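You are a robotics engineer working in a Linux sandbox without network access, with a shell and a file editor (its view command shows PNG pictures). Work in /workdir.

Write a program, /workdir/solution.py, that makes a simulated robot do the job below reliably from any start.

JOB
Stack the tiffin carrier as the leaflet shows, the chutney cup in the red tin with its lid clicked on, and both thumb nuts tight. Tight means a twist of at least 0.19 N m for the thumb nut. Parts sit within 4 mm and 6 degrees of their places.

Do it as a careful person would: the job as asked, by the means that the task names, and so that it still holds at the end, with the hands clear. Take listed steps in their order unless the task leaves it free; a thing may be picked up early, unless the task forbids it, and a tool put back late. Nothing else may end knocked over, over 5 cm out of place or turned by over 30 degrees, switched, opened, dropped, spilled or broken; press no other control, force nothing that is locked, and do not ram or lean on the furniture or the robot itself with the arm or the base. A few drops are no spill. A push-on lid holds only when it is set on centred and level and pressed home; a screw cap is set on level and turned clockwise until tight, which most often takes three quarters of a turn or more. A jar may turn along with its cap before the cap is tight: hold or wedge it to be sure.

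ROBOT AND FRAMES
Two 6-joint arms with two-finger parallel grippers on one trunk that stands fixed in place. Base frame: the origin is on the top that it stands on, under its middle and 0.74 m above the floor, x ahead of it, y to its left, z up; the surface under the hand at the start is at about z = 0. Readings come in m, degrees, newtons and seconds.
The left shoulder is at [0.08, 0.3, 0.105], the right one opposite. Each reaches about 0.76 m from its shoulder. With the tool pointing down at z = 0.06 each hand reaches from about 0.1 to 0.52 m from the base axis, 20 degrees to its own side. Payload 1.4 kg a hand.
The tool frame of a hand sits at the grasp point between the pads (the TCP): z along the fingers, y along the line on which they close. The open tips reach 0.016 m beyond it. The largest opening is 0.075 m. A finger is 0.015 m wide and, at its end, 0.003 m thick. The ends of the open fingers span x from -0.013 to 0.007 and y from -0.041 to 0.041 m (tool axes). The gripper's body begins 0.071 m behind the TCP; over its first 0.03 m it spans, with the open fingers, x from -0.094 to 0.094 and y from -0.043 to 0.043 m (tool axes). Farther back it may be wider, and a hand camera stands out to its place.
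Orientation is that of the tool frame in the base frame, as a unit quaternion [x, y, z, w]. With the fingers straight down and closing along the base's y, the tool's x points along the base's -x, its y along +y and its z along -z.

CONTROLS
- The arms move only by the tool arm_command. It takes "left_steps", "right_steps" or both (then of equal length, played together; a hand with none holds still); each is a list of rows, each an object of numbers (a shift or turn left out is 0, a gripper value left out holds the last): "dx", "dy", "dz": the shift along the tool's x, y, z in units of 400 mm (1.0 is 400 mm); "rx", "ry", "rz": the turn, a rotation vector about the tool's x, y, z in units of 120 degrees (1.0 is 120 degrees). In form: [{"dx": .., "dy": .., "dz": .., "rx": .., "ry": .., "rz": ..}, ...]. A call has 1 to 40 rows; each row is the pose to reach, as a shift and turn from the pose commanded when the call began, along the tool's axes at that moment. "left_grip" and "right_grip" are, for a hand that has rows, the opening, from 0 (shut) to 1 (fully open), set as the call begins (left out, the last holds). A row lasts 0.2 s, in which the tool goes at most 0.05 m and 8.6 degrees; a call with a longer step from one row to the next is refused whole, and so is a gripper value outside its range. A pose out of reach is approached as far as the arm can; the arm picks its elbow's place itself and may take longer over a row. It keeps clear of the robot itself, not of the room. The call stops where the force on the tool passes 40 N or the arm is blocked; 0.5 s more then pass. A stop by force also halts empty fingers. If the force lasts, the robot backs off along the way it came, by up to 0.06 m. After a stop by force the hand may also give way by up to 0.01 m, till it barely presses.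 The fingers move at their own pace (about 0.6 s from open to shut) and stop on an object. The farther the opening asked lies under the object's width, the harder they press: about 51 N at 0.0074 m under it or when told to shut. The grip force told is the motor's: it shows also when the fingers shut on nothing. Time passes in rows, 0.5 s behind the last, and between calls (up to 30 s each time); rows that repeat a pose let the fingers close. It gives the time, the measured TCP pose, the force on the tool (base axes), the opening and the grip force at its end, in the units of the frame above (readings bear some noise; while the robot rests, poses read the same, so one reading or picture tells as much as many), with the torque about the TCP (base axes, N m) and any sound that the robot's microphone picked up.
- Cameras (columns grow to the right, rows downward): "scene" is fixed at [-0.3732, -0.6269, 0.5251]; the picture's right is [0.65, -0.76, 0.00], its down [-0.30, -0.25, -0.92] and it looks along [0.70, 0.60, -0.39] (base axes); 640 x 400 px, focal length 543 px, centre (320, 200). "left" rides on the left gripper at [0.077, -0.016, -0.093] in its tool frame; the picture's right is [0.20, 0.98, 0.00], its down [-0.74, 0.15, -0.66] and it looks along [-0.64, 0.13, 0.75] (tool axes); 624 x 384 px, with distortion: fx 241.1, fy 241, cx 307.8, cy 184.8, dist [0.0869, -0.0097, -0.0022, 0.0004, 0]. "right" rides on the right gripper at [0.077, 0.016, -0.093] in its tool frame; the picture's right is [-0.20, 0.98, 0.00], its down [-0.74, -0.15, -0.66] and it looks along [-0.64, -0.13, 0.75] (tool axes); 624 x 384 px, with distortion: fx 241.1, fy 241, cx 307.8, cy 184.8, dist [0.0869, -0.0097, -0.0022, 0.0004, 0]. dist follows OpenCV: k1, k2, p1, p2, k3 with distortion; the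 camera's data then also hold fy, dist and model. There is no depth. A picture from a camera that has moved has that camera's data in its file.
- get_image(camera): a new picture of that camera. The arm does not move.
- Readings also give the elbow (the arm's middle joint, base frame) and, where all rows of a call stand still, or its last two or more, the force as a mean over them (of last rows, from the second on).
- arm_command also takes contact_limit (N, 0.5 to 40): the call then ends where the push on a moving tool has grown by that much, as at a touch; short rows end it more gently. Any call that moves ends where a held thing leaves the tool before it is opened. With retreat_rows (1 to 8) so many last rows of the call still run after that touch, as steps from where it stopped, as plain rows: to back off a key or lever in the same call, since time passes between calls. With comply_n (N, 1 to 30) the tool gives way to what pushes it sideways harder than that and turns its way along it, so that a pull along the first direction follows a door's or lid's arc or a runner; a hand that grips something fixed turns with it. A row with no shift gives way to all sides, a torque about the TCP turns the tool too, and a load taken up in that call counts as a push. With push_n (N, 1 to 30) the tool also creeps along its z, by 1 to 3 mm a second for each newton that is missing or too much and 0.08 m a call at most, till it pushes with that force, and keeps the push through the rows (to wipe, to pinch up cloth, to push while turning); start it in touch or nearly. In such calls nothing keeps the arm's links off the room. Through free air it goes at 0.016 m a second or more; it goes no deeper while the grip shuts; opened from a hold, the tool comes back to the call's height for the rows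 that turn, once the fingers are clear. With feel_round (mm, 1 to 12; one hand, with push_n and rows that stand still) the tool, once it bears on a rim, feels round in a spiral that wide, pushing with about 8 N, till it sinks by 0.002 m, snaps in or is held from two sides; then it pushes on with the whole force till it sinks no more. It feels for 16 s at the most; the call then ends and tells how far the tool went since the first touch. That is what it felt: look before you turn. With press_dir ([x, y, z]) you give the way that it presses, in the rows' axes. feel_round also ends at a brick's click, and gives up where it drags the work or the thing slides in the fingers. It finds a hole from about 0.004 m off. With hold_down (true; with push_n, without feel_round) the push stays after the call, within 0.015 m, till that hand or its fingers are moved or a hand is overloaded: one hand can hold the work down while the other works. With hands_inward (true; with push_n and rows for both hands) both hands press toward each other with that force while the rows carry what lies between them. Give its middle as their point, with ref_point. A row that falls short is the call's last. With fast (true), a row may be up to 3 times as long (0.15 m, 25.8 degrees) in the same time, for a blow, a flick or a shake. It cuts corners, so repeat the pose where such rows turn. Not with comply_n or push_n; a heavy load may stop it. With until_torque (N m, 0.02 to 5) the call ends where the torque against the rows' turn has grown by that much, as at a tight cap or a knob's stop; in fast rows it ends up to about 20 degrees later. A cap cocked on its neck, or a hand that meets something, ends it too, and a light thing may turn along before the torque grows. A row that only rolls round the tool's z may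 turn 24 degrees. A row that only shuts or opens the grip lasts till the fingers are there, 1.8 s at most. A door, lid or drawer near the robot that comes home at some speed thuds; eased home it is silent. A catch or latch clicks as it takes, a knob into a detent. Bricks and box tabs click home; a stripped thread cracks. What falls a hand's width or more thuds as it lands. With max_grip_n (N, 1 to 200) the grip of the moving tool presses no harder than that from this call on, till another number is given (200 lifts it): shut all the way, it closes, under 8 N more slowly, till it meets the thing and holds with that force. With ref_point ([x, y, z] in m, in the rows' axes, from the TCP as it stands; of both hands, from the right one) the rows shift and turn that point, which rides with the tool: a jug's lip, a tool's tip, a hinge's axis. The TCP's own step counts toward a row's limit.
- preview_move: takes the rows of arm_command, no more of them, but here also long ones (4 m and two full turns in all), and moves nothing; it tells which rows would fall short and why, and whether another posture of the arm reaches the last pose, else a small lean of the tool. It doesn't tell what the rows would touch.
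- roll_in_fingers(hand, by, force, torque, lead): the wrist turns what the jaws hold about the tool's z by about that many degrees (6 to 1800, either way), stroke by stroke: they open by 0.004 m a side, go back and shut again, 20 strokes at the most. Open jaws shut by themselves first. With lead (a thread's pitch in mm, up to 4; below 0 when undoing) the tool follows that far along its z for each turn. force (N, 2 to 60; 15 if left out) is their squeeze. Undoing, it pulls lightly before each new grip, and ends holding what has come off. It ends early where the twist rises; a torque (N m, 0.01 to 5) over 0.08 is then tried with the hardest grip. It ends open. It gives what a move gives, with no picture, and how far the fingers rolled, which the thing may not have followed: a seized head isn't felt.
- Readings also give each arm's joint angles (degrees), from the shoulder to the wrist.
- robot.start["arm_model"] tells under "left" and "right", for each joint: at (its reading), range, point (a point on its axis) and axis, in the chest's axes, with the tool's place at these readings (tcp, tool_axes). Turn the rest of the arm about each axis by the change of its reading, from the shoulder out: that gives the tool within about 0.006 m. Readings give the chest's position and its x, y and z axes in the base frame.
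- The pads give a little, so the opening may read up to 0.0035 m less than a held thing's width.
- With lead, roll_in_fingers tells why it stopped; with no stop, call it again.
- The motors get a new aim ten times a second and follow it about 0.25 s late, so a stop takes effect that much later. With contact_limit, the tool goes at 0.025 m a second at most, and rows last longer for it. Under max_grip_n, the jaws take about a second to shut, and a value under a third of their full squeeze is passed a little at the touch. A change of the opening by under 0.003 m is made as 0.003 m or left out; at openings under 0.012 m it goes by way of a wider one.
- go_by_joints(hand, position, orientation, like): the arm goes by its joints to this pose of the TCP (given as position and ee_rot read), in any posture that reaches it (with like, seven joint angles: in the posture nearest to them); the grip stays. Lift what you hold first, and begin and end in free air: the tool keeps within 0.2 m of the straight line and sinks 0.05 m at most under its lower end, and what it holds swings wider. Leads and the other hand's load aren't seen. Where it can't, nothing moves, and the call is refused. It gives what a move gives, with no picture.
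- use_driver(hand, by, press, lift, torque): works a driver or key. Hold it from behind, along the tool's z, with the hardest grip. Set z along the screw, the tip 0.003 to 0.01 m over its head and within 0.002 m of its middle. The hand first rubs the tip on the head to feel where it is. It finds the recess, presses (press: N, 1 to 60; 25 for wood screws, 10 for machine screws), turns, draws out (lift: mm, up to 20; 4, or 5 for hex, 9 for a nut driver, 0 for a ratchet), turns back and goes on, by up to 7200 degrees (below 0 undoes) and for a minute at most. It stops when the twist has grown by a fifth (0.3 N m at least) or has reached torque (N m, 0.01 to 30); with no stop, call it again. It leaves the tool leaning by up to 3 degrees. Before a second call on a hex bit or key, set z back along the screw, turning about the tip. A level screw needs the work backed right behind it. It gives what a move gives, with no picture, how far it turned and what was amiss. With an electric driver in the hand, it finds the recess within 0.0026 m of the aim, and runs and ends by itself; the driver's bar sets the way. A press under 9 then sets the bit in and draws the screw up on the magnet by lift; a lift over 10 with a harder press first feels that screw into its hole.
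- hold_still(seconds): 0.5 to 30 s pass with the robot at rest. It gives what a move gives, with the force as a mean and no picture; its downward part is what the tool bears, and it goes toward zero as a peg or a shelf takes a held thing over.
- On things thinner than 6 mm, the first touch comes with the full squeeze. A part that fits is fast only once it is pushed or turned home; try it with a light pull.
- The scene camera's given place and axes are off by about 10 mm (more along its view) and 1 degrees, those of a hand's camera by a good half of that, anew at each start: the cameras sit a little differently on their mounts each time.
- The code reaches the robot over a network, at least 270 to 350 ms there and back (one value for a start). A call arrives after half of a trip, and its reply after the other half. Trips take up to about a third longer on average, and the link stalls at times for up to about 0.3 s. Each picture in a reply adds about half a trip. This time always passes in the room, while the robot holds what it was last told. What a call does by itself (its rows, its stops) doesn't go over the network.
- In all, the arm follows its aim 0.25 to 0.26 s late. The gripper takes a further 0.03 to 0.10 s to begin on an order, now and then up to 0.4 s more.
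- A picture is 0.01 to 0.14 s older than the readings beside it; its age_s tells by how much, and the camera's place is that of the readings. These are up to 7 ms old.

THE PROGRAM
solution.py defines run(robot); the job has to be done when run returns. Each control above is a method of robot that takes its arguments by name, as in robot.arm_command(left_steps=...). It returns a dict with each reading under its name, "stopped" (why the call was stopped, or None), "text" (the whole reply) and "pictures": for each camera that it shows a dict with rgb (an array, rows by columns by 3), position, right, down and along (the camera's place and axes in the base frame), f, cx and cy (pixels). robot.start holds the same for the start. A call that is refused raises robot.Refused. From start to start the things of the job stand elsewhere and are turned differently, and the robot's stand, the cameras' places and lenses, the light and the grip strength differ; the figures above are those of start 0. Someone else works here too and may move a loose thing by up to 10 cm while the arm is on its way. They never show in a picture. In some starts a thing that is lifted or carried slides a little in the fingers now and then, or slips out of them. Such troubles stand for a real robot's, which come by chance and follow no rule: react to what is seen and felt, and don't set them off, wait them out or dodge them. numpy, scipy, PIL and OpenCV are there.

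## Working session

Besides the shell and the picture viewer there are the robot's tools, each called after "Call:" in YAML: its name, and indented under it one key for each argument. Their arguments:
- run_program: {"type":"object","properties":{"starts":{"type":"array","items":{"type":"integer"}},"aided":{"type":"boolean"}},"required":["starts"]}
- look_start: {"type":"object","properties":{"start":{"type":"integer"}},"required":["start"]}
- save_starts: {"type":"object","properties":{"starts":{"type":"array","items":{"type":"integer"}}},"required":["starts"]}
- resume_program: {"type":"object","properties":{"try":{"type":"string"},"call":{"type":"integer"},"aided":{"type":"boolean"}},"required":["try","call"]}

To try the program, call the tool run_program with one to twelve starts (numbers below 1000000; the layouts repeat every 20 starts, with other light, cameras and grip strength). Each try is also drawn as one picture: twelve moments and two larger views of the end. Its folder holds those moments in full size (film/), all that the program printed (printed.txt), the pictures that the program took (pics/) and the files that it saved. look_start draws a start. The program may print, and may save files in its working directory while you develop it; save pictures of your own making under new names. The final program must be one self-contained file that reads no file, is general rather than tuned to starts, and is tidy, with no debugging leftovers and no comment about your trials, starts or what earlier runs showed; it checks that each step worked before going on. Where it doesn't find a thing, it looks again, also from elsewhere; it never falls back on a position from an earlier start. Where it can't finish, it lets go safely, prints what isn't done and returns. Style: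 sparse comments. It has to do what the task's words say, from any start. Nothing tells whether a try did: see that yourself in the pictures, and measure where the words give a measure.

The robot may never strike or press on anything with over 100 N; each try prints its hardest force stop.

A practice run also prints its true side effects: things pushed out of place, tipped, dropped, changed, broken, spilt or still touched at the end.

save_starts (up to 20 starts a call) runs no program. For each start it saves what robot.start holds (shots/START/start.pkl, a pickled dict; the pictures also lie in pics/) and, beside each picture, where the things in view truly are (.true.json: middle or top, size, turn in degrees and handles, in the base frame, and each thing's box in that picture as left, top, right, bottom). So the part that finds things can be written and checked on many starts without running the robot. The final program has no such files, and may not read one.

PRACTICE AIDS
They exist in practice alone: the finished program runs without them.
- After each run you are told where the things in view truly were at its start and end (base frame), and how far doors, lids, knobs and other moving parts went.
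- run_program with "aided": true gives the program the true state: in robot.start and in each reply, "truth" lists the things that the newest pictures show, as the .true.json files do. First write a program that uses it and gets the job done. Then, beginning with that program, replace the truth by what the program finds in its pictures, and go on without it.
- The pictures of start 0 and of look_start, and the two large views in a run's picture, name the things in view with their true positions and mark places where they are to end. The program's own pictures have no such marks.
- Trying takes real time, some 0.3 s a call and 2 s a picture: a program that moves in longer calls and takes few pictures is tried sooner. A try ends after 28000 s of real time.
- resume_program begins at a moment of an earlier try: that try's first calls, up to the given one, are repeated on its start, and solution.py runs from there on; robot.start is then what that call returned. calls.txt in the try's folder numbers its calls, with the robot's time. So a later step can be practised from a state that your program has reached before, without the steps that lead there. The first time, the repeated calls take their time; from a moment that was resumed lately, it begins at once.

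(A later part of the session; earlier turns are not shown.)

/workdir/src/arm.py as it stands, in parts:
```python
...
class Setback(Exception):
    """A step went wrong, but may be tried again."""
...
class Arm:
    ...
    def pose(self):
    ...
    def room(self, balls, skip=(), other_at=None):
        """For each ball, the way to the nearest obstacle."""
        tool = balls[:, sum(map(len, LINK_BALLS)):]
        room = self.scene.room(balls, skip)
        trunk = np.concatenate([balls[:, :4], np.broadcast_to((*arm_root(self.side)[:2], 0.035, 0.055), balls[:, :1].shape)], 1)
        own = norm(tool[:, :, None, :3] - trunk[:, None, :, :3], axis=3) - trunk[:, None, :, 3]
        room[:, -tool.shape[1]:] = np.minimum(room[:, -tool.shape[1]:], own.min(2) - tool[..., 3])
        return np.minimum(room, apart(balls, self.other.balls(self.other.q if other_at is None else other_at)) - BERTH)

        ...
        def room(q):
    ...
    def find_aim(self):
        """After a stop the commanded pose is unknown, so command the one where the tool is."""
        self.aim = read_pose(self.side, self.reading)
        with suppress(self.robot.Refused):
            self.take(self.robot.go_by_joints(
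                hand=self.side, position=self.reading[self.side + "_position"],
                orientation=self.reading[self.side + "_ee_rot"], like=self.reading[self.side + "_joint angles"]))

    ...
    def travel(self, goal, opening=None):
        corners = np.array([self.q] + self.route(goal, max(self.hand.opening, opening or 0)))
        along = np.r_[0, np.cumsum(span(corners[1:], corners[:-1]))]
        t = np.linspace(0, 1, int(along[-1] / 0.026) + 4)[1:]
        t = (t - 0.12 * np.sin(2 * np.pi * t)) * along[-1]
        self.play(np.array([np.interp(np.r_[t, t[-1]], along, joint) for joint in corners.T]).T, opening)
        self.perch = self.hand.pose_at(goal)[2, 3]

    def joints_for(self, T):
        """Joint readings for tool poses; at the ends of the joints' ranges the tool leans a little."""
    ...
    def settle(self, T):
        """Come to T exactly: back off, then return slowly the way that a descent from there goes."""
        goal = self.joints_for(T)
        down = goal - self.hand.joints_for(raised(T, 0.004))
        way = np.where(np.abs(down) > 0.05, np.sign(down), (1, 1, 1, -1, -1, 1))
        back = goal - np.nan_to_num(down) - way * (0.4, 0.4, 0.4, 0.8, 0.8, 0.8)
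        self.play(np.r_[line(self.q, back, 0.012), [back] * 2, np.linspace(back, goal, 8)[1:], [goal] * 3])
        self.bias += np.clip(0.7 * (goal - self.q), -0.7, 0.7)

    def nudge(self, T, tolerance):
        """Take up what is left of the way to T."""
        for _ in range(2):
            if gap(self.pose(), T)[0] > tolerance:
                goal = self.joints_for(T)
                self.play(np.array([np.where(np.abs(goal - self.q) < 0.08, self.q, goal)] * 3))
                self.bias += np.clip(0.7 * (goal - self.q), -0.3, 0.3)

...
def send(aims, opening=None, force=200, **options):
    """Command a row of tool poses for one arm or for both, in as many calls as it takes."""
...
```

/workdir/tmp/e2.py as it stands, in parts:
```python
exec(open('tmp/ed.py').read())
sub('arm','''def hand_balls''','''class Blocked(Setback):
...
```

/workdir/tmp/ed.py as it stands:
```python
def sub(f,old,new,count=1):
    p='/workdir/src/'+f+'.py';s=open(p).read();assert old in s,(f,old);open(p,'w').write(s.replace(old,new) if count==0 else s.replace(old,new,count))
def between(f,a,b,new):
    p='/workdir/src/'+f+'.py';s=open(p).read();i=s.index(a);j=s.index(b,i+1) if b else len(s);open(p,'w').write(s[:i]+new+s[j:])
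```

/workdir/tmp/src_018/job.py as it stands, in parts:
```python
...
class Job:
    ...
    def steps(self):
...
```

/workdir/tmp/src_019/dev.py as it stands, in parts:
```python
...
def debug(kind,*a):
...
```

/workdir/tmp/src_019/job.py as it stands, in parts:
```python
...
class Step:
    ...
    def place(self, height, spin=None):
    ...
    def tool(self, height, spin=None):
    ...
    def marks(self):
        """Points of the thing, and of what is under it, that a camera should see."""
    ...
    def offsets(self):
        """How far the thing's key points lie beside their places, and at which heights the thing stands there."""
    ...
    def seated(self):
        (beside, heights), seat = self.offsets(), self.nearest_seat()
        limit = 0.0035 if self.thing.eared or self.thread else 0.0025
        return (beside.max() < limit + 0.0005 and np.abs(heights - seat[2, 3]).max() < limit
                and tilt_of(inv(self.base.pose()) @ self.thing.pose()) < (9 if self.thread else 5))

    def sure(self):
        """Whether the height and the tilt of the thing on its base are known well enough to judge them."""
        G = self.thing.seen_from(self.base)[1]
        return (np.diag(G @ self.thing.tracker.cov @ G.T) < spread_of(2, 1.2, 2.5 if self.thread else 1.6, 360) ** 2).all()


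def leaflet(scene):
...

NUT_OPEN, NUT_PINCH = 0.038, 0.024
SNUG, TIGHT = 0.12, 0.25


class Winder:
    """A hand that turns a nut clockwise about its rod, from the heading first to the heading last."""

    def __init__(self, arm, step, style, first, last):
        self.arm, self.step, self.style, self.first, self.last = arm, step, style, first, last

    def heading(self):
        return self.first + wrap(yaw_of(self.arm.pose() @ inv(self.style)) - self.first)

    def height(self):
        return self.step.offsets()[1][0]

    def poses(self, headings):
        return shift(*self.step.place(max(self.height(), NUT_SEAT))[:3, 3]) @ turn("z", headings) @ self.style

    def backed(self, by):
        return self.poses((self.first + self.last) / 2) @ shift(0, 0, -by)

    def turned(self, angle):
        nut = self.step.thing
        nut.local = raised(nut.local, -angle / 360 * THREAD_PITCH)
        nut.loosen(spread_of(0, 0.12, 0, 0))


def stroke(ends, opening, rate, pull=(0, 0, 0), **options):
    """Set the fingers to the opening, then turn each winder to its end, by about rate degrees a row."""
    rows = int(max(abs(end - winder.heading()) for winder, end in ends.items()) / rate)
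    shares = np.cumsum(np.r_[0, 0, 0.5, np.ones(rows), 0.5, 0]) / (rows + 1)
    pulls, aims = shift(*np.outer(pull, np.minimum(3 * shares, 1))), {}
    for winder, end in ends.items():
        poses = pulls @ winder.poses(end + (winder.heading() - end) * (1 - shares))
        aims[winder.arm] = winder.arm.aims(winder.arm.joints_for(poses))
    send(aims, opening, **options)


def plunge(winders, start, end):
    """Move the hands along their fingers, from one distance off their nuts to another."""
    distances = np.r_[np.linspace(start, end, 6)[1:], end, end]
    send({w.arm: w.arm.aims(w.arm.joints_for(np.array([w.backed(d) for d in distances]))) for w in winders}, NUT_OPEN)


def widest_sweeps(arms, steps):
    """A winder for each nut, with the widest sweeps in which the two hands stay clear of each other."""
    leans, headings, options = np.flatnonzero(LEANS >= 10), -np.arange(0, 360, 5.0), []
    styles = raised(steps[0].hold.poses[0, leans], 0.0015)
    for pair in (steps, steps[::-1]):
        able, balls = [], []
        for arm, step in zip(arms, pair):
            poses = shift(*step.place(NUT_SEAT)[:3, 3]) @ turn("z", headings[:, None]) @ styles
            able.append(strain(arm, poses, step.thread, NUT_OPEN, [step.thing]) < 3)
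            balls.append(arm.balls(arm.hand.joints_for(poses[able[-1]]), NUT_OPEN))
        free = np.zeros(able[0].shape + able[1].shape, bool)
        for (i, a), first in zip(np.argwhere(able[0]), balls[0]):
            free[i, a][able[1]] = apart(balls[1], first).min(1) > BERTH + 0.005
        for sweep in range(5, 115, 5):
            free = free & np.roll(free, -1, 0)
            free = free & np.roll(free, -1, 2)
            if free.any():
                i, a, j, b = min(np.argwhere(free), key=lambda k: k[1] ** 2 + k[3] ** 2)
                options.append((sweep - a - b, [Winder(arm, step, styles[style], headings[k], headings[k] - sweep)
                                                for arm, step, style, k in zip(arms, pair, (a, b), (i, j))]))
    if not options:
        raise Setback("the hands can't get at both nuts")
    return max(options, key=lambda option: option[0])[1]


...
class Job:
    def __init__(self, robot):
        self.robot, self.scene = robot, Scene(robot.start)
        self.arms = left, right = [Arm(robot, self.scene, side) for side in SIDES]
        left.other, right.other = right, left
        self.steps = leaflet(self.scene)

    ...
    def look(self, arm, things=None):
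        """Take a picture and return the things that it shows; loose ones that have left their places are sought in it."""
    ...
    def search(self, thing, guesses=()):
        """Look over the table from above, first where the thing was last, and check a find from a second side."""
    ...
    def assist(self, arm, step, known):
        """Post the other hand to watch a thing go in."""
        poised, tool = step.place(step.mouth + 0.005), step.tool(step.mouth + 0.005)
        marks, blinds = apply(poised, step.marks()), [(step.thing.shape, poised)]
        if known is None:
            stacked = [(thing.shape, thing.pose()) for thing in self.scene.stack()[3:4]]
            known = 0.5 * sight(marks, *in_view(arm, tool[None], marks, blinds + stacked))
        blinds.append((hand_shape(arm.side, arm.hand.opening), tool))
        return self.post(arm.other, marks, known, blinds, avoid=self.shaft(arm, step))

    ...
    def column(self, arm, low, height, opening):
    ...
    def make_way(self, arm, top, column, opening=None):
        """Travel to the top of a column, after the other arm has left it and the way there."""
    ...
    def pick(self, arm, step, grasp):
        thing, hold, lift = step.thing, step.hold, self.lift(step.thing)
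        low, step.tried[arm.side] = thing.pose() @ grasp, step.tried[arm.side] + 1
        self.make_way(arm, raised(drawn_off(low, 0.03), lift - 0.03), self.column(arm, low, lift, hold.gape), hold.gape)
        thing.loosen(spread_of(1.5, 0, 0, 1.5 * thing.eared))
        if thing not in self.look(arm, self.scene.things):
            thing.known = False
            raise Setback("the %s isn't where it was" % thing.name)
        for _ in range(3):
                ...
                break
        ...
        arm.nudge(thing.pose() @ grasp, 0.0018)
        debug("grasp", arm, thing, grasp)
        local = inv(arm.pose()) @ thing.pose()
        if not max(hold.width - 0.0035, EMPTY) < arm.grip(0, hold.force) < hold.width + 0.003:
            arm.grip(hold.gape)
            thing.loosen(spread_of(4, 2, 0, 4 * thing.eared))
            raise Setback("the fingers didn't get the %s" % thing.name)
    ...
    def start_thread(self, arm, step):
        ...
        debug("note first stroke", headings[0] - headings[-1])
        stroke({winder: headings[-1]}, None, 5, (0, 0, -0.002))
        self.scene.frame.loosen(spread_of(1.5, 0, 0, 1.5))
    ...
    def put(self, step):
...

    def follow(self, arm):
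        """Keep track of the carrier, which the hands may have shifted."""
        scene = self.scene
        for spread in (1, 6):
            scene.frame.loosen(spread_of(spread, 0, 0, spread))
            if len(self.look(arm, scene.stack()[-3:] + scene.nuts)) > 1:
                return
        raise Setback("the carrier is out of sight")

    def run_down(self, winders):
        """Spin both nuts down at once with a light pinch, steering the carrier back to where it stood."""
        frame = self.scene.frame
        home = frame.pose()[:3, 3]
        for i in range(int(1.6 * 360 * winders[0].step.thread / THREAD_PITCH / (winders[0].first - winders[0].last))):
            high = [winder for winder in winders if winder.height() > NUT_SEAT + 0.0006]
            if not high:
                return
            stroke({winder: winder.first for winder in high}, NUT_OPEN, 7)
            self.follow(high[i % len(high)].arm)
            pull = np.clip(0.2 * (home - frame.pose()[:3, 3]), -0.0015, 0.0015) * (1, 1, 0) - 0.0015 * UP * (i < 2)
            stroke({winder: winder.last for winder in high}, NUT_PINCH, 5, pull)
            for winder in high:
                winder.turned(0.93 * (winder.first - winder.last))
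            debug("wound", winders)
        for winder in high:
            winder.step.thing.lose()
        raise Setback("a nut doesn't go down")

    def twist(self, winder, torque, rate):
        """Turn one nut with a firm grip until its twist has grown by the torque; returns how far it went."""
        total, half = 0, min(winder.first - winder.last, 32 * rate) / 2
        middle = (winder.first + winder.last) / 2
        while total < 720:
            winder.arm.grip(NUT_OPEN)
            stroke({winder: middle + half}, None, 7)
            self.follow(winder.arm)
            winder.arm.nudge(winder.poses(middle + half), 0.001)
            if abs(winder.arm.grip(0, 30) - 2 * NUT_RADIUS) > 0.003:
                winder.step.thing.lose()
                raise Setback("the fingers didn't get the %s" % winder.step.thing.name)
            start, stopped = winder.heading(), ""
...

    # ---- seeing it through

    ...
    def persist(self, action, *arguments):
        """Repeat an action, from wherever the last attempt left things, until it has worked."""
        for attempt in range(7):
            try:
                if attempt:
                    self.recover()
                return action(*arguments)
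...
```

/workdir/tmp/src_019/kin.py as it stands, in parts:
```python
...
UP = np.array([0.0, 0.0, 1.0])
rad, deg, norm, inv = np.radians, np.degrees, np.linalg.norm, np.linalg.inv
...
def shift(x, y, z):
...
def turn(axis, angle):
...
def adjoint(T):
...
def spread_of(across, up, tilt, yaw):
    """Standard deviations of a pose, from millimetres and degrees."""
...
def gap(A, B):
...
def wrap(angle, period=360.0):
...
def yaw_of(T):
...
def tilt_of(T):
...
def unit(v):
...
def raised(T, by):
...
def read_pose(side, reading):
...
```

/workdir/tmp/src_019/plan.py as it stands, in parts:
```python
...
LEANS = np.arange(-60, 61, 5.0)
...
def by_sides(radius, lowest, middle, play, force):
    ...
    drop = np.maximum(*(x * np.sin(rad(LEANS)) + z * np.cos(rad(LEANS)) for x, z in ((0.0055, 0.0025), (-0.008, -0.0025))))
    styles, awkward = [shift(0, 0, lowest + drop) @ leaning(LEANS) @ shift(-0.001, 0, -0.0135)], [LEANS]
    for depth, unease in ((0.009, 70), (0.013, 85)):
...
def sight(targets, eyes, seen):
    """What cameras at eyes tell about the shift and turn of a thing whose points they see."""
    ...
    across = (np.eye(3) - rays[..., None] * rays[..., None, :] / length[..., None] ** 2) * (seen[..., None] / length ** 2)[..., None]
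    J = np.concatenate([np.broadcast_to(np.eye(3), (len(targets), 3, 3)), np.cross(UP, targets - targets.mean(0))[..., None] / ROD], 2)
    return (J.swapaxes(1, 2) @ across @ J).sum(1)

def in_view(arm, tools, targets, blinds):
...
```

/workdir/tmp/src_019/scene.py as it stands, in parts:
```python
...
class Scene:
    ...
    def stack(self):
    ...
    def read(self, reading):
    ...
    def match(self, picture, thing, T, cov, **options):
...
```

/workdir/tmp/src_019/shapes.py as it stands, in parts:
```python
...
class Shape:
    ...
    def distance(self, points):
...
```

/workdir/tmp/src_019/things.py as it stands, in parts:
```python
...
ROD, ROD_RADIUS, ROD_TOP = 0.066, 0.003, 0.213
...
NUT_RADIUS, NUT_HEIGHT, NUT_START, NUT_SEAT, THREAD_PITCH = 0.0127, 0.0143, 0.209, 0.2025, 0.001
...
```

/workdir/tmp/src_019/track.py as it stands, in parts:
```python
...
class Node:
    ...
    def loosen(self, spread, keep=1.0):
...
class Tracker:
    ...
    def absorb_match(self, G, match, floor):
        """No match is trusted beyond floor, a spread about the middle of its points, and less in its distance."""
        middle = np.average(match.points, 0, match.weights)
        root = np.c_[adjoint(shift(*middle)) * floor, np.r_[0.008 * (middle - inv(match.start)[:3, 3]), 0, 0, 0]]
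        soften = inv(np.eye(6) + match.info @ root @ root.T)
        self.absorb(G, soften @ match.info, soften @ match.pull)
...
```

View /workdir/tmp/a.png

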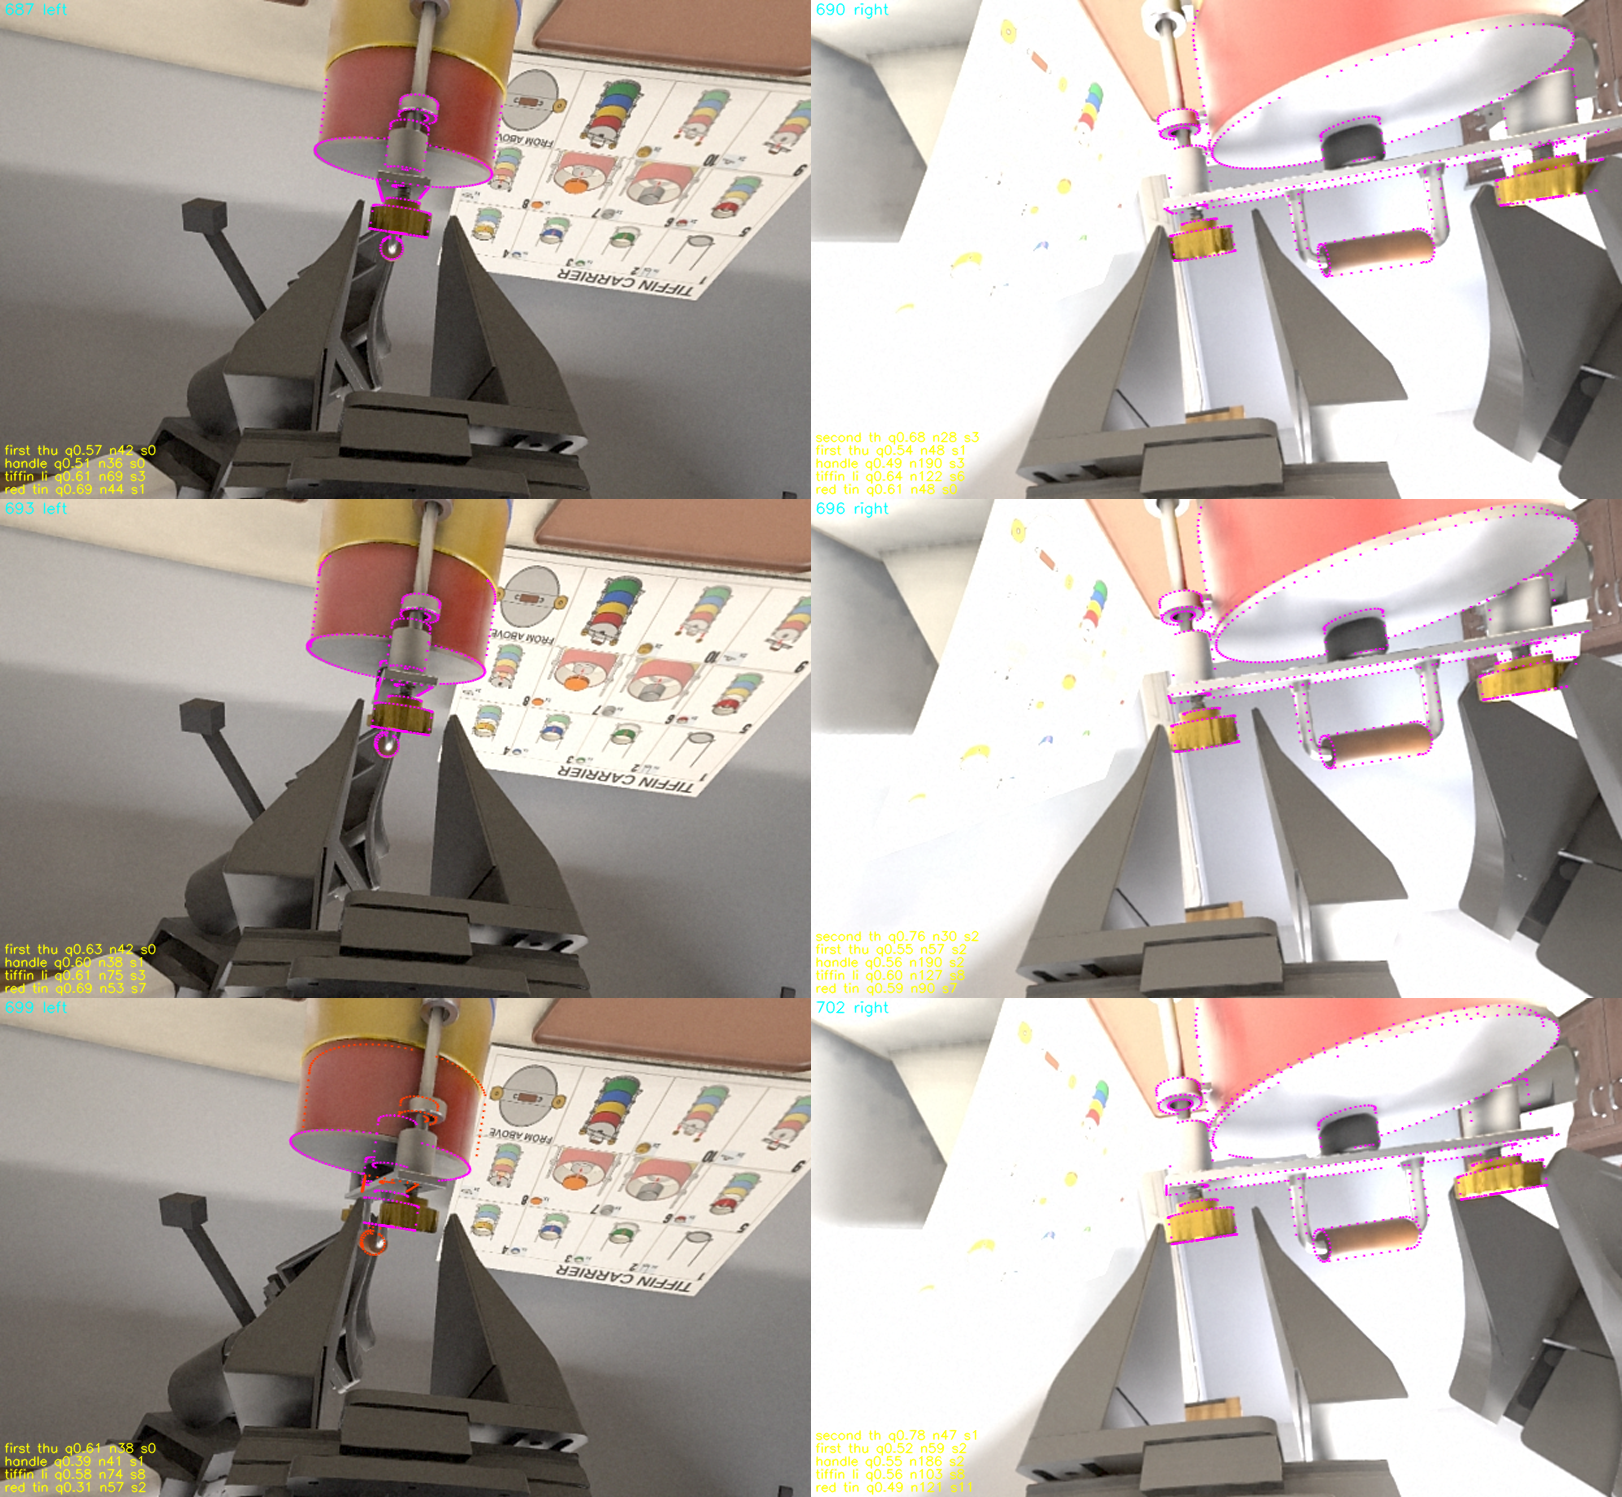

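```bash
cd /workdir && for s in 0 3; do for h in l r; do grep " play $h" runs/019_start$s/trace.txt | awk 'NR%9==0' | sed 's/.*bias//' | tr -s ' ' | tr '\n' ' '; echo; echo; done; done | cut -c1-900; grep " play r" runs/019_start0/trace.txt | awk '$1>560 && $1<690' | tr -s ' ' | cut -c1-170 | tail -22
```

```text
 [0. 0. 0. 0. 0. 0.]  [-0.28 0.18 0.02 -0.15 -0.28 -0.38]  [ 0.01 -0.21 -0.23 0.1 -0.08 -0.01]  [-0.01 -0.32 0.02 -0.03 0.17 0.01]  [ 0.03 -0.23 -0.1 0.05 -0.06 -0.02]  [ 0.1 0.01 -0.19 0.11 -0.28 -0.04]  [ 0.02 -0.16 -0.19 0.07 -0.51 0.18]  [0.18 0.13 0.08 0.06 0.01 0.15]  [ 0.06 -0.08 -0.08 0.14 -0.02 -0.01]  [ 0.14 -0.22 0.09 -0.16 -0.16 0.11]  [ 0.09 -0.13 0.22 -0.15 0.05 0.1 ]  [ 0.28 0.04 -0.38 0.48 -0.06 0.18]  [ 0.4 0.87 0.8 0.77 -0.27 0.26]  [ 0.34 0.91 0.9 0.88 -0.12 -0.18]  [ 0.31 0.64 -0.03 0.53 -0.09 0.15]  [ 0.34 -0.04 0.77 -0.06 -0.07 0.14]  [ 0.07 -0.07 1.06 -0.25 -0.41 -0.13]  [ 0.4 0.05 0.41 0.06 -0.31 0.19]  [ 0.23 -0.41 0.97 -0.58 -0.25 0.23]  [ 0.12 0.42 0.39 0.27 -0.15 -0.16]  [-0.2 0.28 -0.71 0.38 -0.27 0.15]  [ 0.22 0.26 -0.32 0.59 0.19 0.46]  [ 0.17 0.15 0.23 -0.02 0.09 0.07]  [ 0.17 0.15 0.23 -0.02 0.09 0.07]  [-0.18 0.02 -0.32 -0.28 -0.11 -0.14]  [-0.18 0.02 -0

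 [0. 0. 0. 0. 0. 0.]  [ 0.09 -0.02 0.01 0.29 0.08 0.32]  [-0.04 -0.29 -0.26 0.05 -0.25 0.46]  [-0. -0.34 0.13 -0.19 -0.21 0.12]  [-0.08 0.03 -0.91 0.81 -0.23 0.26]  [-0.08 0.03 -0.91 0.81 -0.23 0.26]  [-0.07 0.05 -0.2 0.58 0.26 0.09]  [ 0.02 0.05 0.02 0.23 -0.04 0.09]  [-0.2 0.21 -0.61 0.73 -0.49 0. ]  [-0.17 -0.64 0.23 -0.36 -0.41 0.2 ]  [ 0.13 -0.66 0.17 -0.3 -0.23 0.2 ]  [ 0.13 -0.66 0.17 -0.3 -0.23 0.2 ]  [-0.24 -1.26 0.77 -0.9 -0.68 0.39]  [-0.36 -1.63 1.19 -1.11 -0.84 0.49]  [-0.3 -1.98 1.61 -1.38 -0.93 0.39]  [ 0.07 -0.59 0.71 -0.81 -0.51 0.96]  [ 0.07 -0.59 0.71 -0.81 -0.51 0.96]  [ 0.07 -0.59 0.71 -0.81 -0.51 0.96]  [-0.6 2.11 -1.99 0.27 -0.46 1.4 ]  [-0.77 1.11 -1.57 -2.08 1.03 -0.24]  [-0.58 0.41 -1.44 -2.78 1.13 -0.15]  [-0.58 0.41 -1.44 -2.78 1.13 -0.15] 

 [0. 0. 0. 0. 0. 0.]  [ 0.07 0.16 -0.32 -0.19 0.04 0.05]  [-0.05 -0.42 0.28 -0.5 0.01 0.03]  [ 0.01 0.14 -0.13 0.05 -0.07 0.02]  [ 0.05 -0.5 0.33 -0.49 -0.11 -0.12]  [ 0.05 -0.5 0.33 -0.49 -0.11 -0.12]  [-0.08 -0.29 0.19 -0.29 0.07 0.09]  [ 0.11 -0.17 -0.08 -0.19 0.19 0.18]  [ 0.11 -0.17 -0.08 -0.19 0.19 0.18]  [-0.17 0.06 -0.47 0.27 0.25 -0.07]  [ 0.14 -0.17 0.25 -0.28 0.04 0.07]  [ 0.14 -0.17 0.25 -0.28 0.04 0.07]  [ 0.14 -0.17 0.25 -0.28 0.04 0.07]  [ 0.14 -0.17 0.25 -0.28 0.04 0.07]  [ 0.14 -0.17 0.25 -0.28 0.04 0.07]  [ 0.14 -0.17 0.25 -0.28 0.04 0.07] 

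 [0. 0. 0. 0. 0. 0.]  [-0.16 -0.28 0.12 -0.25 -0.33 -0.03]  [-0.16 -0.28 0.12 -0.25 -0.33 -0.03]  [ 0.01 -0.13 -0.16 -0.1 -0.08 -0.05]  [ 0.01 -0.13 -0.16 -0.1 -0.08 -0.05]  [-0.2 -0.2 0.08 -0.1 -0.08 0.18]  [ 0.12 0.01 -0.12 0. -0.26 0.25]  [ 0.14 -0.03 -0.08 0.11 -0.2 0.08]  [-0.12 0.01 -0.01 -0.05 -0.21 0.22]  [ 0.11 -0.08 -0.14 -0.07 0.02 0.11]  [-0.02 0.12 -0.37 0.01 -0.37 0.24]  [ 0.05 -0.06 -0.38 -0.28 -0.11 0.01]  [-0.1 -0.28 -0.19 -0.41 -0.05 0.09]  [ 0.11 -0.12 -0.06 -0.21 -0.1 0.15]  [-0.31 -0.2 0.14 -0.24 -0.66 -0.02]  [ 0.04 0.01 -0.06 -0.12 -0.2 0.07]  [ 0.04 0.01 -0.06 -0.12 -0.2 0.07]  [ 0.04 0.01 -0.06 -0.12 -0.2 0.07]  [ 0.04 0.01 -0.06 -0.12 -0.2 0.07]  [ 0.04 0.01 -0.06 -0.12 -0.2 0.07]  [ 0.04 0.01 -0.06 -0.12 -0.2 0.07]  [ 0.04 0.01 -0.06 -0.12 -0.2 0.07] 

 575 1333.0 play r [ 20. -13. 127. 16. -57. 39.] err [ 0.12 -0.07 0.2 -0.29 -0.03 0.09] s [0 0 0 0 0 0] mm [-0.7 0.5 -0.3] bias [ 0.13 -0.66 0.17 -0.3 -0.23 0.2 ]
 587 1356.2 play r [ 47. -44. 166. -40. 16. 31.] err [-0.3 -0.87 0.07 -0.23 -0.73 0.48] s [0 0 0 0 0 0] mm [-1.6 -0.6 5.1] bias [ 0.13 -0.66 0.17 -0.3 -0.23 0.2 ]
 597 1374.1 play r [ 35. -35. 130. 11. -7. 22.] err [ 0.42 -0.64 0.86 -0.54 0.15 0.4 ] s [0 0 0 0 0 0] mm [-2.8 0.8 -1.4] bias [ 0.13 -0.66 0.17 -0.3 -0.23 0.2 ]
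 620 1427.7 play r [ 44. -30. 133. 2. 25. 39.] err [-0.11 -0.82 0.06 -0.43 -0.36 0.13] s [0 0 0 0 0 0] mm [-1.1 -0.6 6.1] bias [ 0.13 -0.66 0.17 -0.3 -0.23 0.2 ]
 630 1449.7 play r [ 14. 24. 56. 49. -53. -72.] err [ 0.39 -0.91 0.85 -0.51 0.3 0.71] s [0 0 0 0 0 0] mm [-3.9 2. 2.8] bias [ 0.13 -0.66 0.17 -0.3 -0.23 0.2 ]
 643 1471.7 play r [ 14. 23. 57. 48. -53. -71.] err [ 0.1 0.29 -0.75 0.54 0.03 -0.08] s [0 0 0 0 0 0] mm [-0.1 0.8 1.1] bias [ 0.13 -0.66 0.17 -0.3 -0.23 0.2 ]
 656 1496.1 play r [ 9. 23. 94. -1. -65. -39.] err [-0.17 -0.83 0.55 -1.06 0.19 0.45] s [0 0 0 0 0 0] mm [-0.1 -1.8 5.6] bias [ 0.13 -0.66 0.17 -0.3 -0.23 0.2 ]
 671 1529.6 play r [ 52. -28. 151. -29. -33. -35.] err [ 0.1 -0.72 0.44 -0.88 -0.27 0.42] s [0 0 0 0 0 0] mm [-2.5 -0.7 3.9] bias [ 0.13 -0.66 0.17 -0.3 -0.23 0.2 ]
 675 1541.5 play r [ 22. -7. 101. 36. -21. 111.] err [-0.05 -0.78 0.86 -0.52 -0.42 -0.31] s [0 0 0 0 0 0] mm [-3.2 -0.5 0.8] bias [ 0.13 -0.66 0.17 -0.3 -0.23 0.2 ]
 679 1559.7 play r [ 33. 13. 72. 45. -25. -25.] err [-0.31 -0.7 0.75 -0.89 -0.41 0.43] s [0 0 0 0 0 0] mm [ 0. -1.3 3. ] bias [ 0.13 -0.66 0.17 -0.3 -0.23 0.2 ]
```

```bash
cd /workdir && grep -h " grasp " runs/019_start*/trace.txt | tr -s ' ' | sed 's/\[ /[/g' | python -c "
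import sys,re,numpy as np
o=[]
for l in sys.stdin:
    v=[float(x) for x in re.search(r'off \[(.*?)\]',l).group(1).split()]
    o.append((round(float(np.linalg.norm(v[:3])),1),l.split()[4]))
print(sorted(o)[::-1][:24],len(o))"
```

```text
[(21.0, 'first'), (19.9, 'first'), (10.8, 'first'), (3.0, 'chutney'), (2.7, 'chutney'), (2.2, 'cup'), (1.7, 'handle'), (1.7, 'blue'), (1.6, 'red'), (1.6, 'red'), (1.6, 'cup'), (1.5, 'tiffin'), (1.5, 'first'), (1.4, 'yellow'), (1.4, 'tiffin'), (1.3, 'yellow'), (1.3, 'first'), (1.2, 'tiffin'), (1.2, 'second'), (1.2, 'green'), (1.2, 'green'), (1.2, 'cup'), (1.1, 'yellow'), (1.1, 'yellow')] 43
```

```bash
cd /workdir && export OMP_NUM_THREADS=1 && python - <<'E'
exec(open('tmp/ed.py').read())
# arm
sub('arm',"""        room[:, -tool.shape[1]:] = np.minimum(room[:, -tool.shape[1]:], own.min(2) - tool[..., 3])
""","""        bulk = tool[..., 3] + 0.028 * (tool[..., 3] > 0.015)
        room[:, -tool.shape[1]:] = np.minimum(room[:, -tool.shape[1]:], own.min(2) - bulk)
""")
sub('arm',"""        self.aim = read_pose(self.side, self.reading)
        with suppress""","""        self.aim, self.bias = read_pose(self.side, self.reading), np.zeros(6)
        with suppress""")
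sub('arm',"""        t = (t - 0.12 * np.sin(2 * np.pi * t)) * along[-1]
""","""        t, self.bias = (t - 0.12 * np.sin(2 * np.pi * t)) * along[-1], np.zeros(6)
""")
sub('arm',"""        self.bias += np.clip(0.7 * (goal - self.q), -0.7, 0.7)
""","""        self.trim(goal, 0.7)

    def trim(self, goal, most):
        self.bias = np.clip(self.bias + np.clip(0.7 * (goal - self.q), -most, most), -1, 1)
""")
sub('arm',"self.bias += np.clip(0.7 * (goal - self.q), -0.3, 0.3)","self.trim(goal, 0.3)")
# plan
sub('plan',"styles, awkward = [shift(0, 0, lowest + drop)","styles, awkward = [shift(0.0001 * LEANS, 0, lowest + drop)")
sub('plan',"""    J = np.concatenate([np.broadcast_to(np.eye(3), (len(targets), 3, 3)), np.cross(UP, targets - targets.mean(0))[..., None] / ROD], 2)
""","""    swing = np.cross(UP, targets - targets.mean(0))
    J = np.concatenate([np.broadcast_to(np.eye(3), (len(targets), 3, 3)), swing[..., None] / norm(swing, axis=1).mean()], 2)
""")
# track
sub('track','''        """No match is trusted beyond floor, a spread about the middle of its points, and less in its distance."""
        middle = np.average(match.points, 0, match.weights)
        root = np.c_[adjoint(shift(*middle)) * floor, np.r_[0.008 * (middle - inv(match.start)[:3, 3]), 0, 0, 0]]
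''','''        """No match is trusted beyond floor, a spread about the middle of its points, and a small one less in its distance."""
        middle = np.average(match.points, 0, match.weights)
        depth = max(0.008, 9e-6 / np.average(((match.points - middle) ** 2).sum(1), 0, match.weights))
        root = np.c_[adjoint(shift(*middle)) * floor, np.r_[depth * (middle - inv(match.start)[:3, 3]), 0, 0, 0]]
''')
# job
sub('job',"""            known = 0.5 * sight(marks, *in_view(arm, tool[None], marks, blinds + stacked))
""","""            eyes, seen = in_view(arm, tool[None], marks, blinds + stacked)
            known = 0.5 * sight(marks, eyes, seen) + np.diag([0, 0, 0, 1e4 * (not step.thing.eared)])
            if step.thread:
                across = unit(np.cross(UP, eyes[0] - marks[0]))
                known = np.diag([0, 0, 0, 1e4]) + 150 * np.outer(np.r_[across, 0], np.r_[across, 0])
""")
sub('job',"""        debug("grasp", arm, thing, grasp)
""","""        debug("grasp", arm, thing, grasp)
        if gap(arm.pose(), thing.pose() @ grasp)[0] > 0.005:
            step.tried[arm.side] += 1
            raise Setback("the hand can't get to the %s" % thing.name)
""")
sub('job',"""        limit = 0.0035 if self.thing.eared or self.thread else 0.0025
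        return (beside.max() < limit + 0.0005 and np.abs(heights - seat[2, 3]).max() < limit
                and tilt_of(inv(self.base.pose()) @ self.thing.pose()) < (9 if self.thread else 5))
""","""        limit, tilt = (0.008, 20) if self.thread else (0.0035 if self.thing.eared else 0.0025, 5)
        return (beside.max() < limit + 0.0005 and np.abs(heights - seat[2, 3]).max() < limit
                and tilt_of(inv(self.base.pose()) @ self.thing.pose()) < tilt)
""")
sub('job',"spread_of(2, 1.2, 2.5 if self.thread else 1.6, 360) ** 2).all()","spread_of(*((3, 3, 6, 360) if self.thread else (2, 1.2, 1.6, 360))) ** 2).all()")
between('job',"NUT_OPEN, NUT_PINCH = ","def plunge(",'''NUT_OPEN, NUT_PINCH = 0.038, 0.024
FIRM, SURPLUS = 0.22, 0.07  # N m: a nut is tight once its twists have passed FIRM by SURPLUS in all


class Winder:
    """A hand that turns a nut clockwise about its rod, from the heading first to the heading last."""

    def __init__(self, arm, step, style, first, last):
        self.arm, self.step, self.style, self.first, self.last = arm, step, style, first, last
        self.home, self.friction, self.peak = self.centre(), 0.0, 0.0

    def heading(self):
        return self.first + wrap(yaw_of(self.arm.pose() @ inv(self.style)) - self.first)

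    def height(self):
        return self.step.offsets()[1][0]

    def centre(self):
        return self.step.place(max(self.height(), NUT_SEAT))[:3, 3]

    def poses(self, headings):
        return shift(*self.centre()) @ turn("z", headings) @ self.style

    def backed(self, by):
        return self.poses((self.first + self.last) / 2) @ shift(0, 0, -by)

    def pull(self):
        """A shift of the hand that steers the carrier back to where it stood."""
        return np.clip(0.5 * (self.home - self.centre()), -0.004, 0.004) * (1, 1, 0)

    def twist(self):
        """The torque with which the nut resists: what is read about its axis, less the joints' friction."""
        torque, force = (self.arm.reading[self.arm.side + name] for name in ("_torque", "_contact_force"))
        return torque[2] + np.cross((turn("z", self.heading()) @ self.style)[:3, 3], force)[2] - self.friction

    def next_heading(self):
        return max(self.heading() - np.clip((FIRM + SURPLUS - self.peak) / 0.008, 8, 36), self.last)

    def turned(self, angle):
        nut = self.step.thing
        nut.local = raised(nut.local, -angle / 360 * THREAD_PITCH)
        nut.loosen(spread_of(0, angle / 900, 0, 0))


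def stroke(ends, opening, rate, pulls=None):
    """Set the fingers to the opening, then turn each winder to its end, by about rate degrees a row."""
    rows = int(max(abs(end - winder.heading()) for winder, end in ends.items()) / rate)
    shares, aims = np.cumsum(np.r_[0, 0, 0.5, np.ones(rows), 0.5, 0]) / (rows + 1), {}
    for winder, end in ends.items():
        poses = winder.poses(end + (winder.heading() - end) * (1 - shares))
        if pulls:
            poses = shift(*np.outer(pulls[winder], np.minimum(3 * shares, 1))) @ poses
        aims[winder.arm] = winder.arm.aims(winder.arm.joints_for(poses))
    send(aims, opening)


''')
sub('job',"stroke({winder: headings[-1]}, None, 5, (0, 0, -0.002))","stroke({winder: headings[-1]}, None, 5, {winder: -0.002 * UP})")
between('job',"    def follow(self, arm):","    # ---- seeing it through",'''    def follow(self, arm):
        """Keep track of the carrier, which the hands may have shifted."""
        scene = self.scene
        for spread in (2, 8):
            scene.frame.loosen(spread_of(spread, 0, 0, spread))
            if len(self.look(arm, scene.stack()[-3:] + scene.nuts)) > 1:
                return
        raise Setback("the carrier is out of sight")

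    def swing_back(self, winders, busy, count):
        """Open both hands, take the busy ones back to the start of their sweeps, and look with each in its turn."""
        stroke({w: w.first if w in busy else w.heading() for w in winders}, NUT_OPEN, 7.5)
        self.follow(busy[count % len(busy)].arm)

    def run_down(self, winders):
        """Spin both nuts down with a pinch so light that it slips where they meet the handle."""
        sweep = winders[0].first - winders[0].last
        for count in range(int(1.5 * 360 * winders[0].step.thread / THREAD_PITCH / sweep)):
            high = [w for w in winders if w.height() > NUT_SEAT]
            if not high:
                return
            self.swing_back(winders, high, count)
            stroke({w: w.last if w in high else w.heading() for w in winders}, NUT_PINCH, 6,
                   {w: w.pull() - 0.0015 * UP * (count < 2) for w in winders})
            for winder in high:
                winder.turned(0.95 * sweep)
            debug("wound", winders)
        if max(w.height() for w in winders) > NUT_SEAT + 0.003:
            raise Setback("a nut doesn't go down")

    def gauge_friction(self, winders):
        """Note what torque each arm reads as it turns with open fingers."""
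        self.swing_back(winders, winders, 0)
        readings = []
        for share in (0.3, 0.6, 0.9):
            stroke({w: w.first + share * (w.last - w.first) for w in winders}, None, 6)
            readings.append([w.twist() for w in winders])
        debug("note friction", np.round(readings, 2).T.tolist())
        for winder, friction in zip(winders, np.mean(readings, 0)):
            winder.friction = friction

    def tighten(self, winders):
        """Turn the nuts bit by bit with the full grip until each is tight; returns how far that took."""
        surplus, went, sweep = dict.fromkeys(winders, 0.0), 0.0, winders[0].first - winders[0].last
        for count in range(int(1800 / sweep)):
            self.swing_back(winders, [w for w in winders if surplus[w] < SURPLUS], count)
            stroke({w: w.heading() for w in winders}, 0.0, 6)
            if any(abs(w.arm.hand.opening - 2 * NUT_RADIUS) > 0.003 for w in winders):
                raise Setback("the fingers didn't get the nuts")
            while True:
                ends = {w: w.next_heading() for w in winders if surplus[w] < SURPLUS and w.heading() > w.last + 6}
                if not ends:
                    break
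                angles = {w: w.heading() - end for w, end in ends.items()}
                stroke({w: ends.get(w, w.heading()) for w in winders}, None, 5)
                for winder, angle in angles.items():
                    winder.turned(0.9 * angle)
                    winder.peak = max(winder.peak, winder.twist())
                    surplus[winder] += max(winder.twist() - FIRM, 0)
                went += max(angles.values())
                debug("twisted", winders, angles, surplus)
                if went > sweep * (count + 2):
                    raise Setback("a hand can't turn its nut")
            if min(surplus.values()) >= SURPLUS:
                return went
        raise Setback("a nut doesn't get tight")

    def fasten(self, steps):
        self.scene.frame.loosen(spread_of(6, 0, 0, 6) * bool(self.attempt))
        for step in steps:
            self.put(step)
        self.scene.focus = []
        first, second = winders = widest_sweeps(self.arms, steps, min(self.attempt, 3) / 10)
        debug("note sweeps", [(w.step.x, round(w.first), round(w.last), round(180 - tilt_of(w.style))) for w in winders])
        self.make_way(first.arm, first.backed(0.035), self.column(first.arm, first.backed(0.035), 0, NUT_OPEN), NUT_OPEN)
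        second.arm.travel(second.arm.joints_for(second.backed(0.035)), NUT_OPEN)
        for start, end in ((0.035, 0.018), (0.018, 0)):
            for arm in self.arms:
                self.follow(arm)
            plunge(winders, start, end)
        self.run_down(winders)
        self.gauge_friction(winders)
        if not any(self.tighten(winders) < 60 for _ in range(4)):
            raise Setback("the nuts keep giving")
        debug("probe", winders)
        stroke({w: w.heading() for w in winders}, NUT_OPEN, 6)
        stroke({w: (w.first + w.last) / 2 for w in winders}, None, 6)
        plunge(winders, 0, 0.035)
        for arm in self.arms:
            self.follow(arm)
        debug("wound", winders)
        if not all(step.seated() for step in self.steps[-4:]) or max(w.height() for w in winders) > NUT_SEAT + 0.0025:
            raise Setback("the nuts aren't down on the handle")

''')
sub('job',"def widest_sweeps(arms, steps):\n    \"\"\"A winder for each nut, with the widest sweeps in which the two hands stay clear of each other.\"\"\"",
 "def widest_sweeps(arms, steps, spare):\n    \"\"\"A winder for each nut, with the widest sweeps that keep the hands clear of each other, less a spare share at each end.\"\"\"")
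sub('job',"""[Winder(arm, step, styles[style], headings[k], headings[k] - sweep)
""","""[Winder(arm, step, styles[style], *(headings[k] - sweep * np.array([spare, 1 - spare])))
""")
sub('job',"""        for attempt in range(7):
            try:
                if attempt:
""","""        for self.attempt in range(7):
            try:
                if self.attempt:
""")
sub('job',"self.steps = leaflet(self.scene)","self.steps, self.attempt = leaflet(self.scene), 0")
E
sed -n '/^def widest_sweeps/,/^# -----/p' src/job.py | head -30
```

```text
def widest_sweeps(arms, steps, spare):
    """A winder for each nut, with the widest sweeps that keep the hands clear of each other, less a spare share at each end."""
    leans, headings, options = np.flatnonzero(LEANS >= 10), -np.arange(0, 360, 5.0), []
    styles = raised(steps[0].hold.poses[0, leans], 0.0015)
    for pair in (steps, steps[::-1]):
        able, balls = [], []
        for arm, step in zip(arms, pair):
            poses = shift(*step.place(NUT_SEAT)[:3, 3]) @ turn("z", headings[:, None]) @ styles
            able.append(strain(arm, poses, step.thread, NUT_OPEN, [step.thing]) < 3)
            balls.append(arm.balls(arm.hand.joints_for(poses[able[-1]]), NUT_OPEN))
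        free = np.zeros(able[0].shape + able[1].shape, bool)
        for (i, a), first in zip(np.argwhere(able[0]), balls[0]):
            free[i, a][able[1]] = apart(balls[1], first).min(1) > BERTH + 0.005
        for sweep in range(5, 115, 5):
            free = free & np.roll(free, -1, 0)
            free = free & np.roll(free, -1, 2)
            if free.any():
                i, a, j, b = min(np.argwhere(free), key=lambda k: k[1] ** 2 + k[3] ** 2)
                options.append((sweep - a - b, [Winder(arm, step, styles[style], *(headings[k] - sweep * np.array([spare, 1 - spare])))
                                                for arm, step, style, k in zip(arms, pair, (a, b), (i, j))]))
    if not options:
        raise Setback("the hands can't get at both nuts")
    return max(options, key=lambda option: option[0])[1]


# ---------------------------------------------------------------- the job
```

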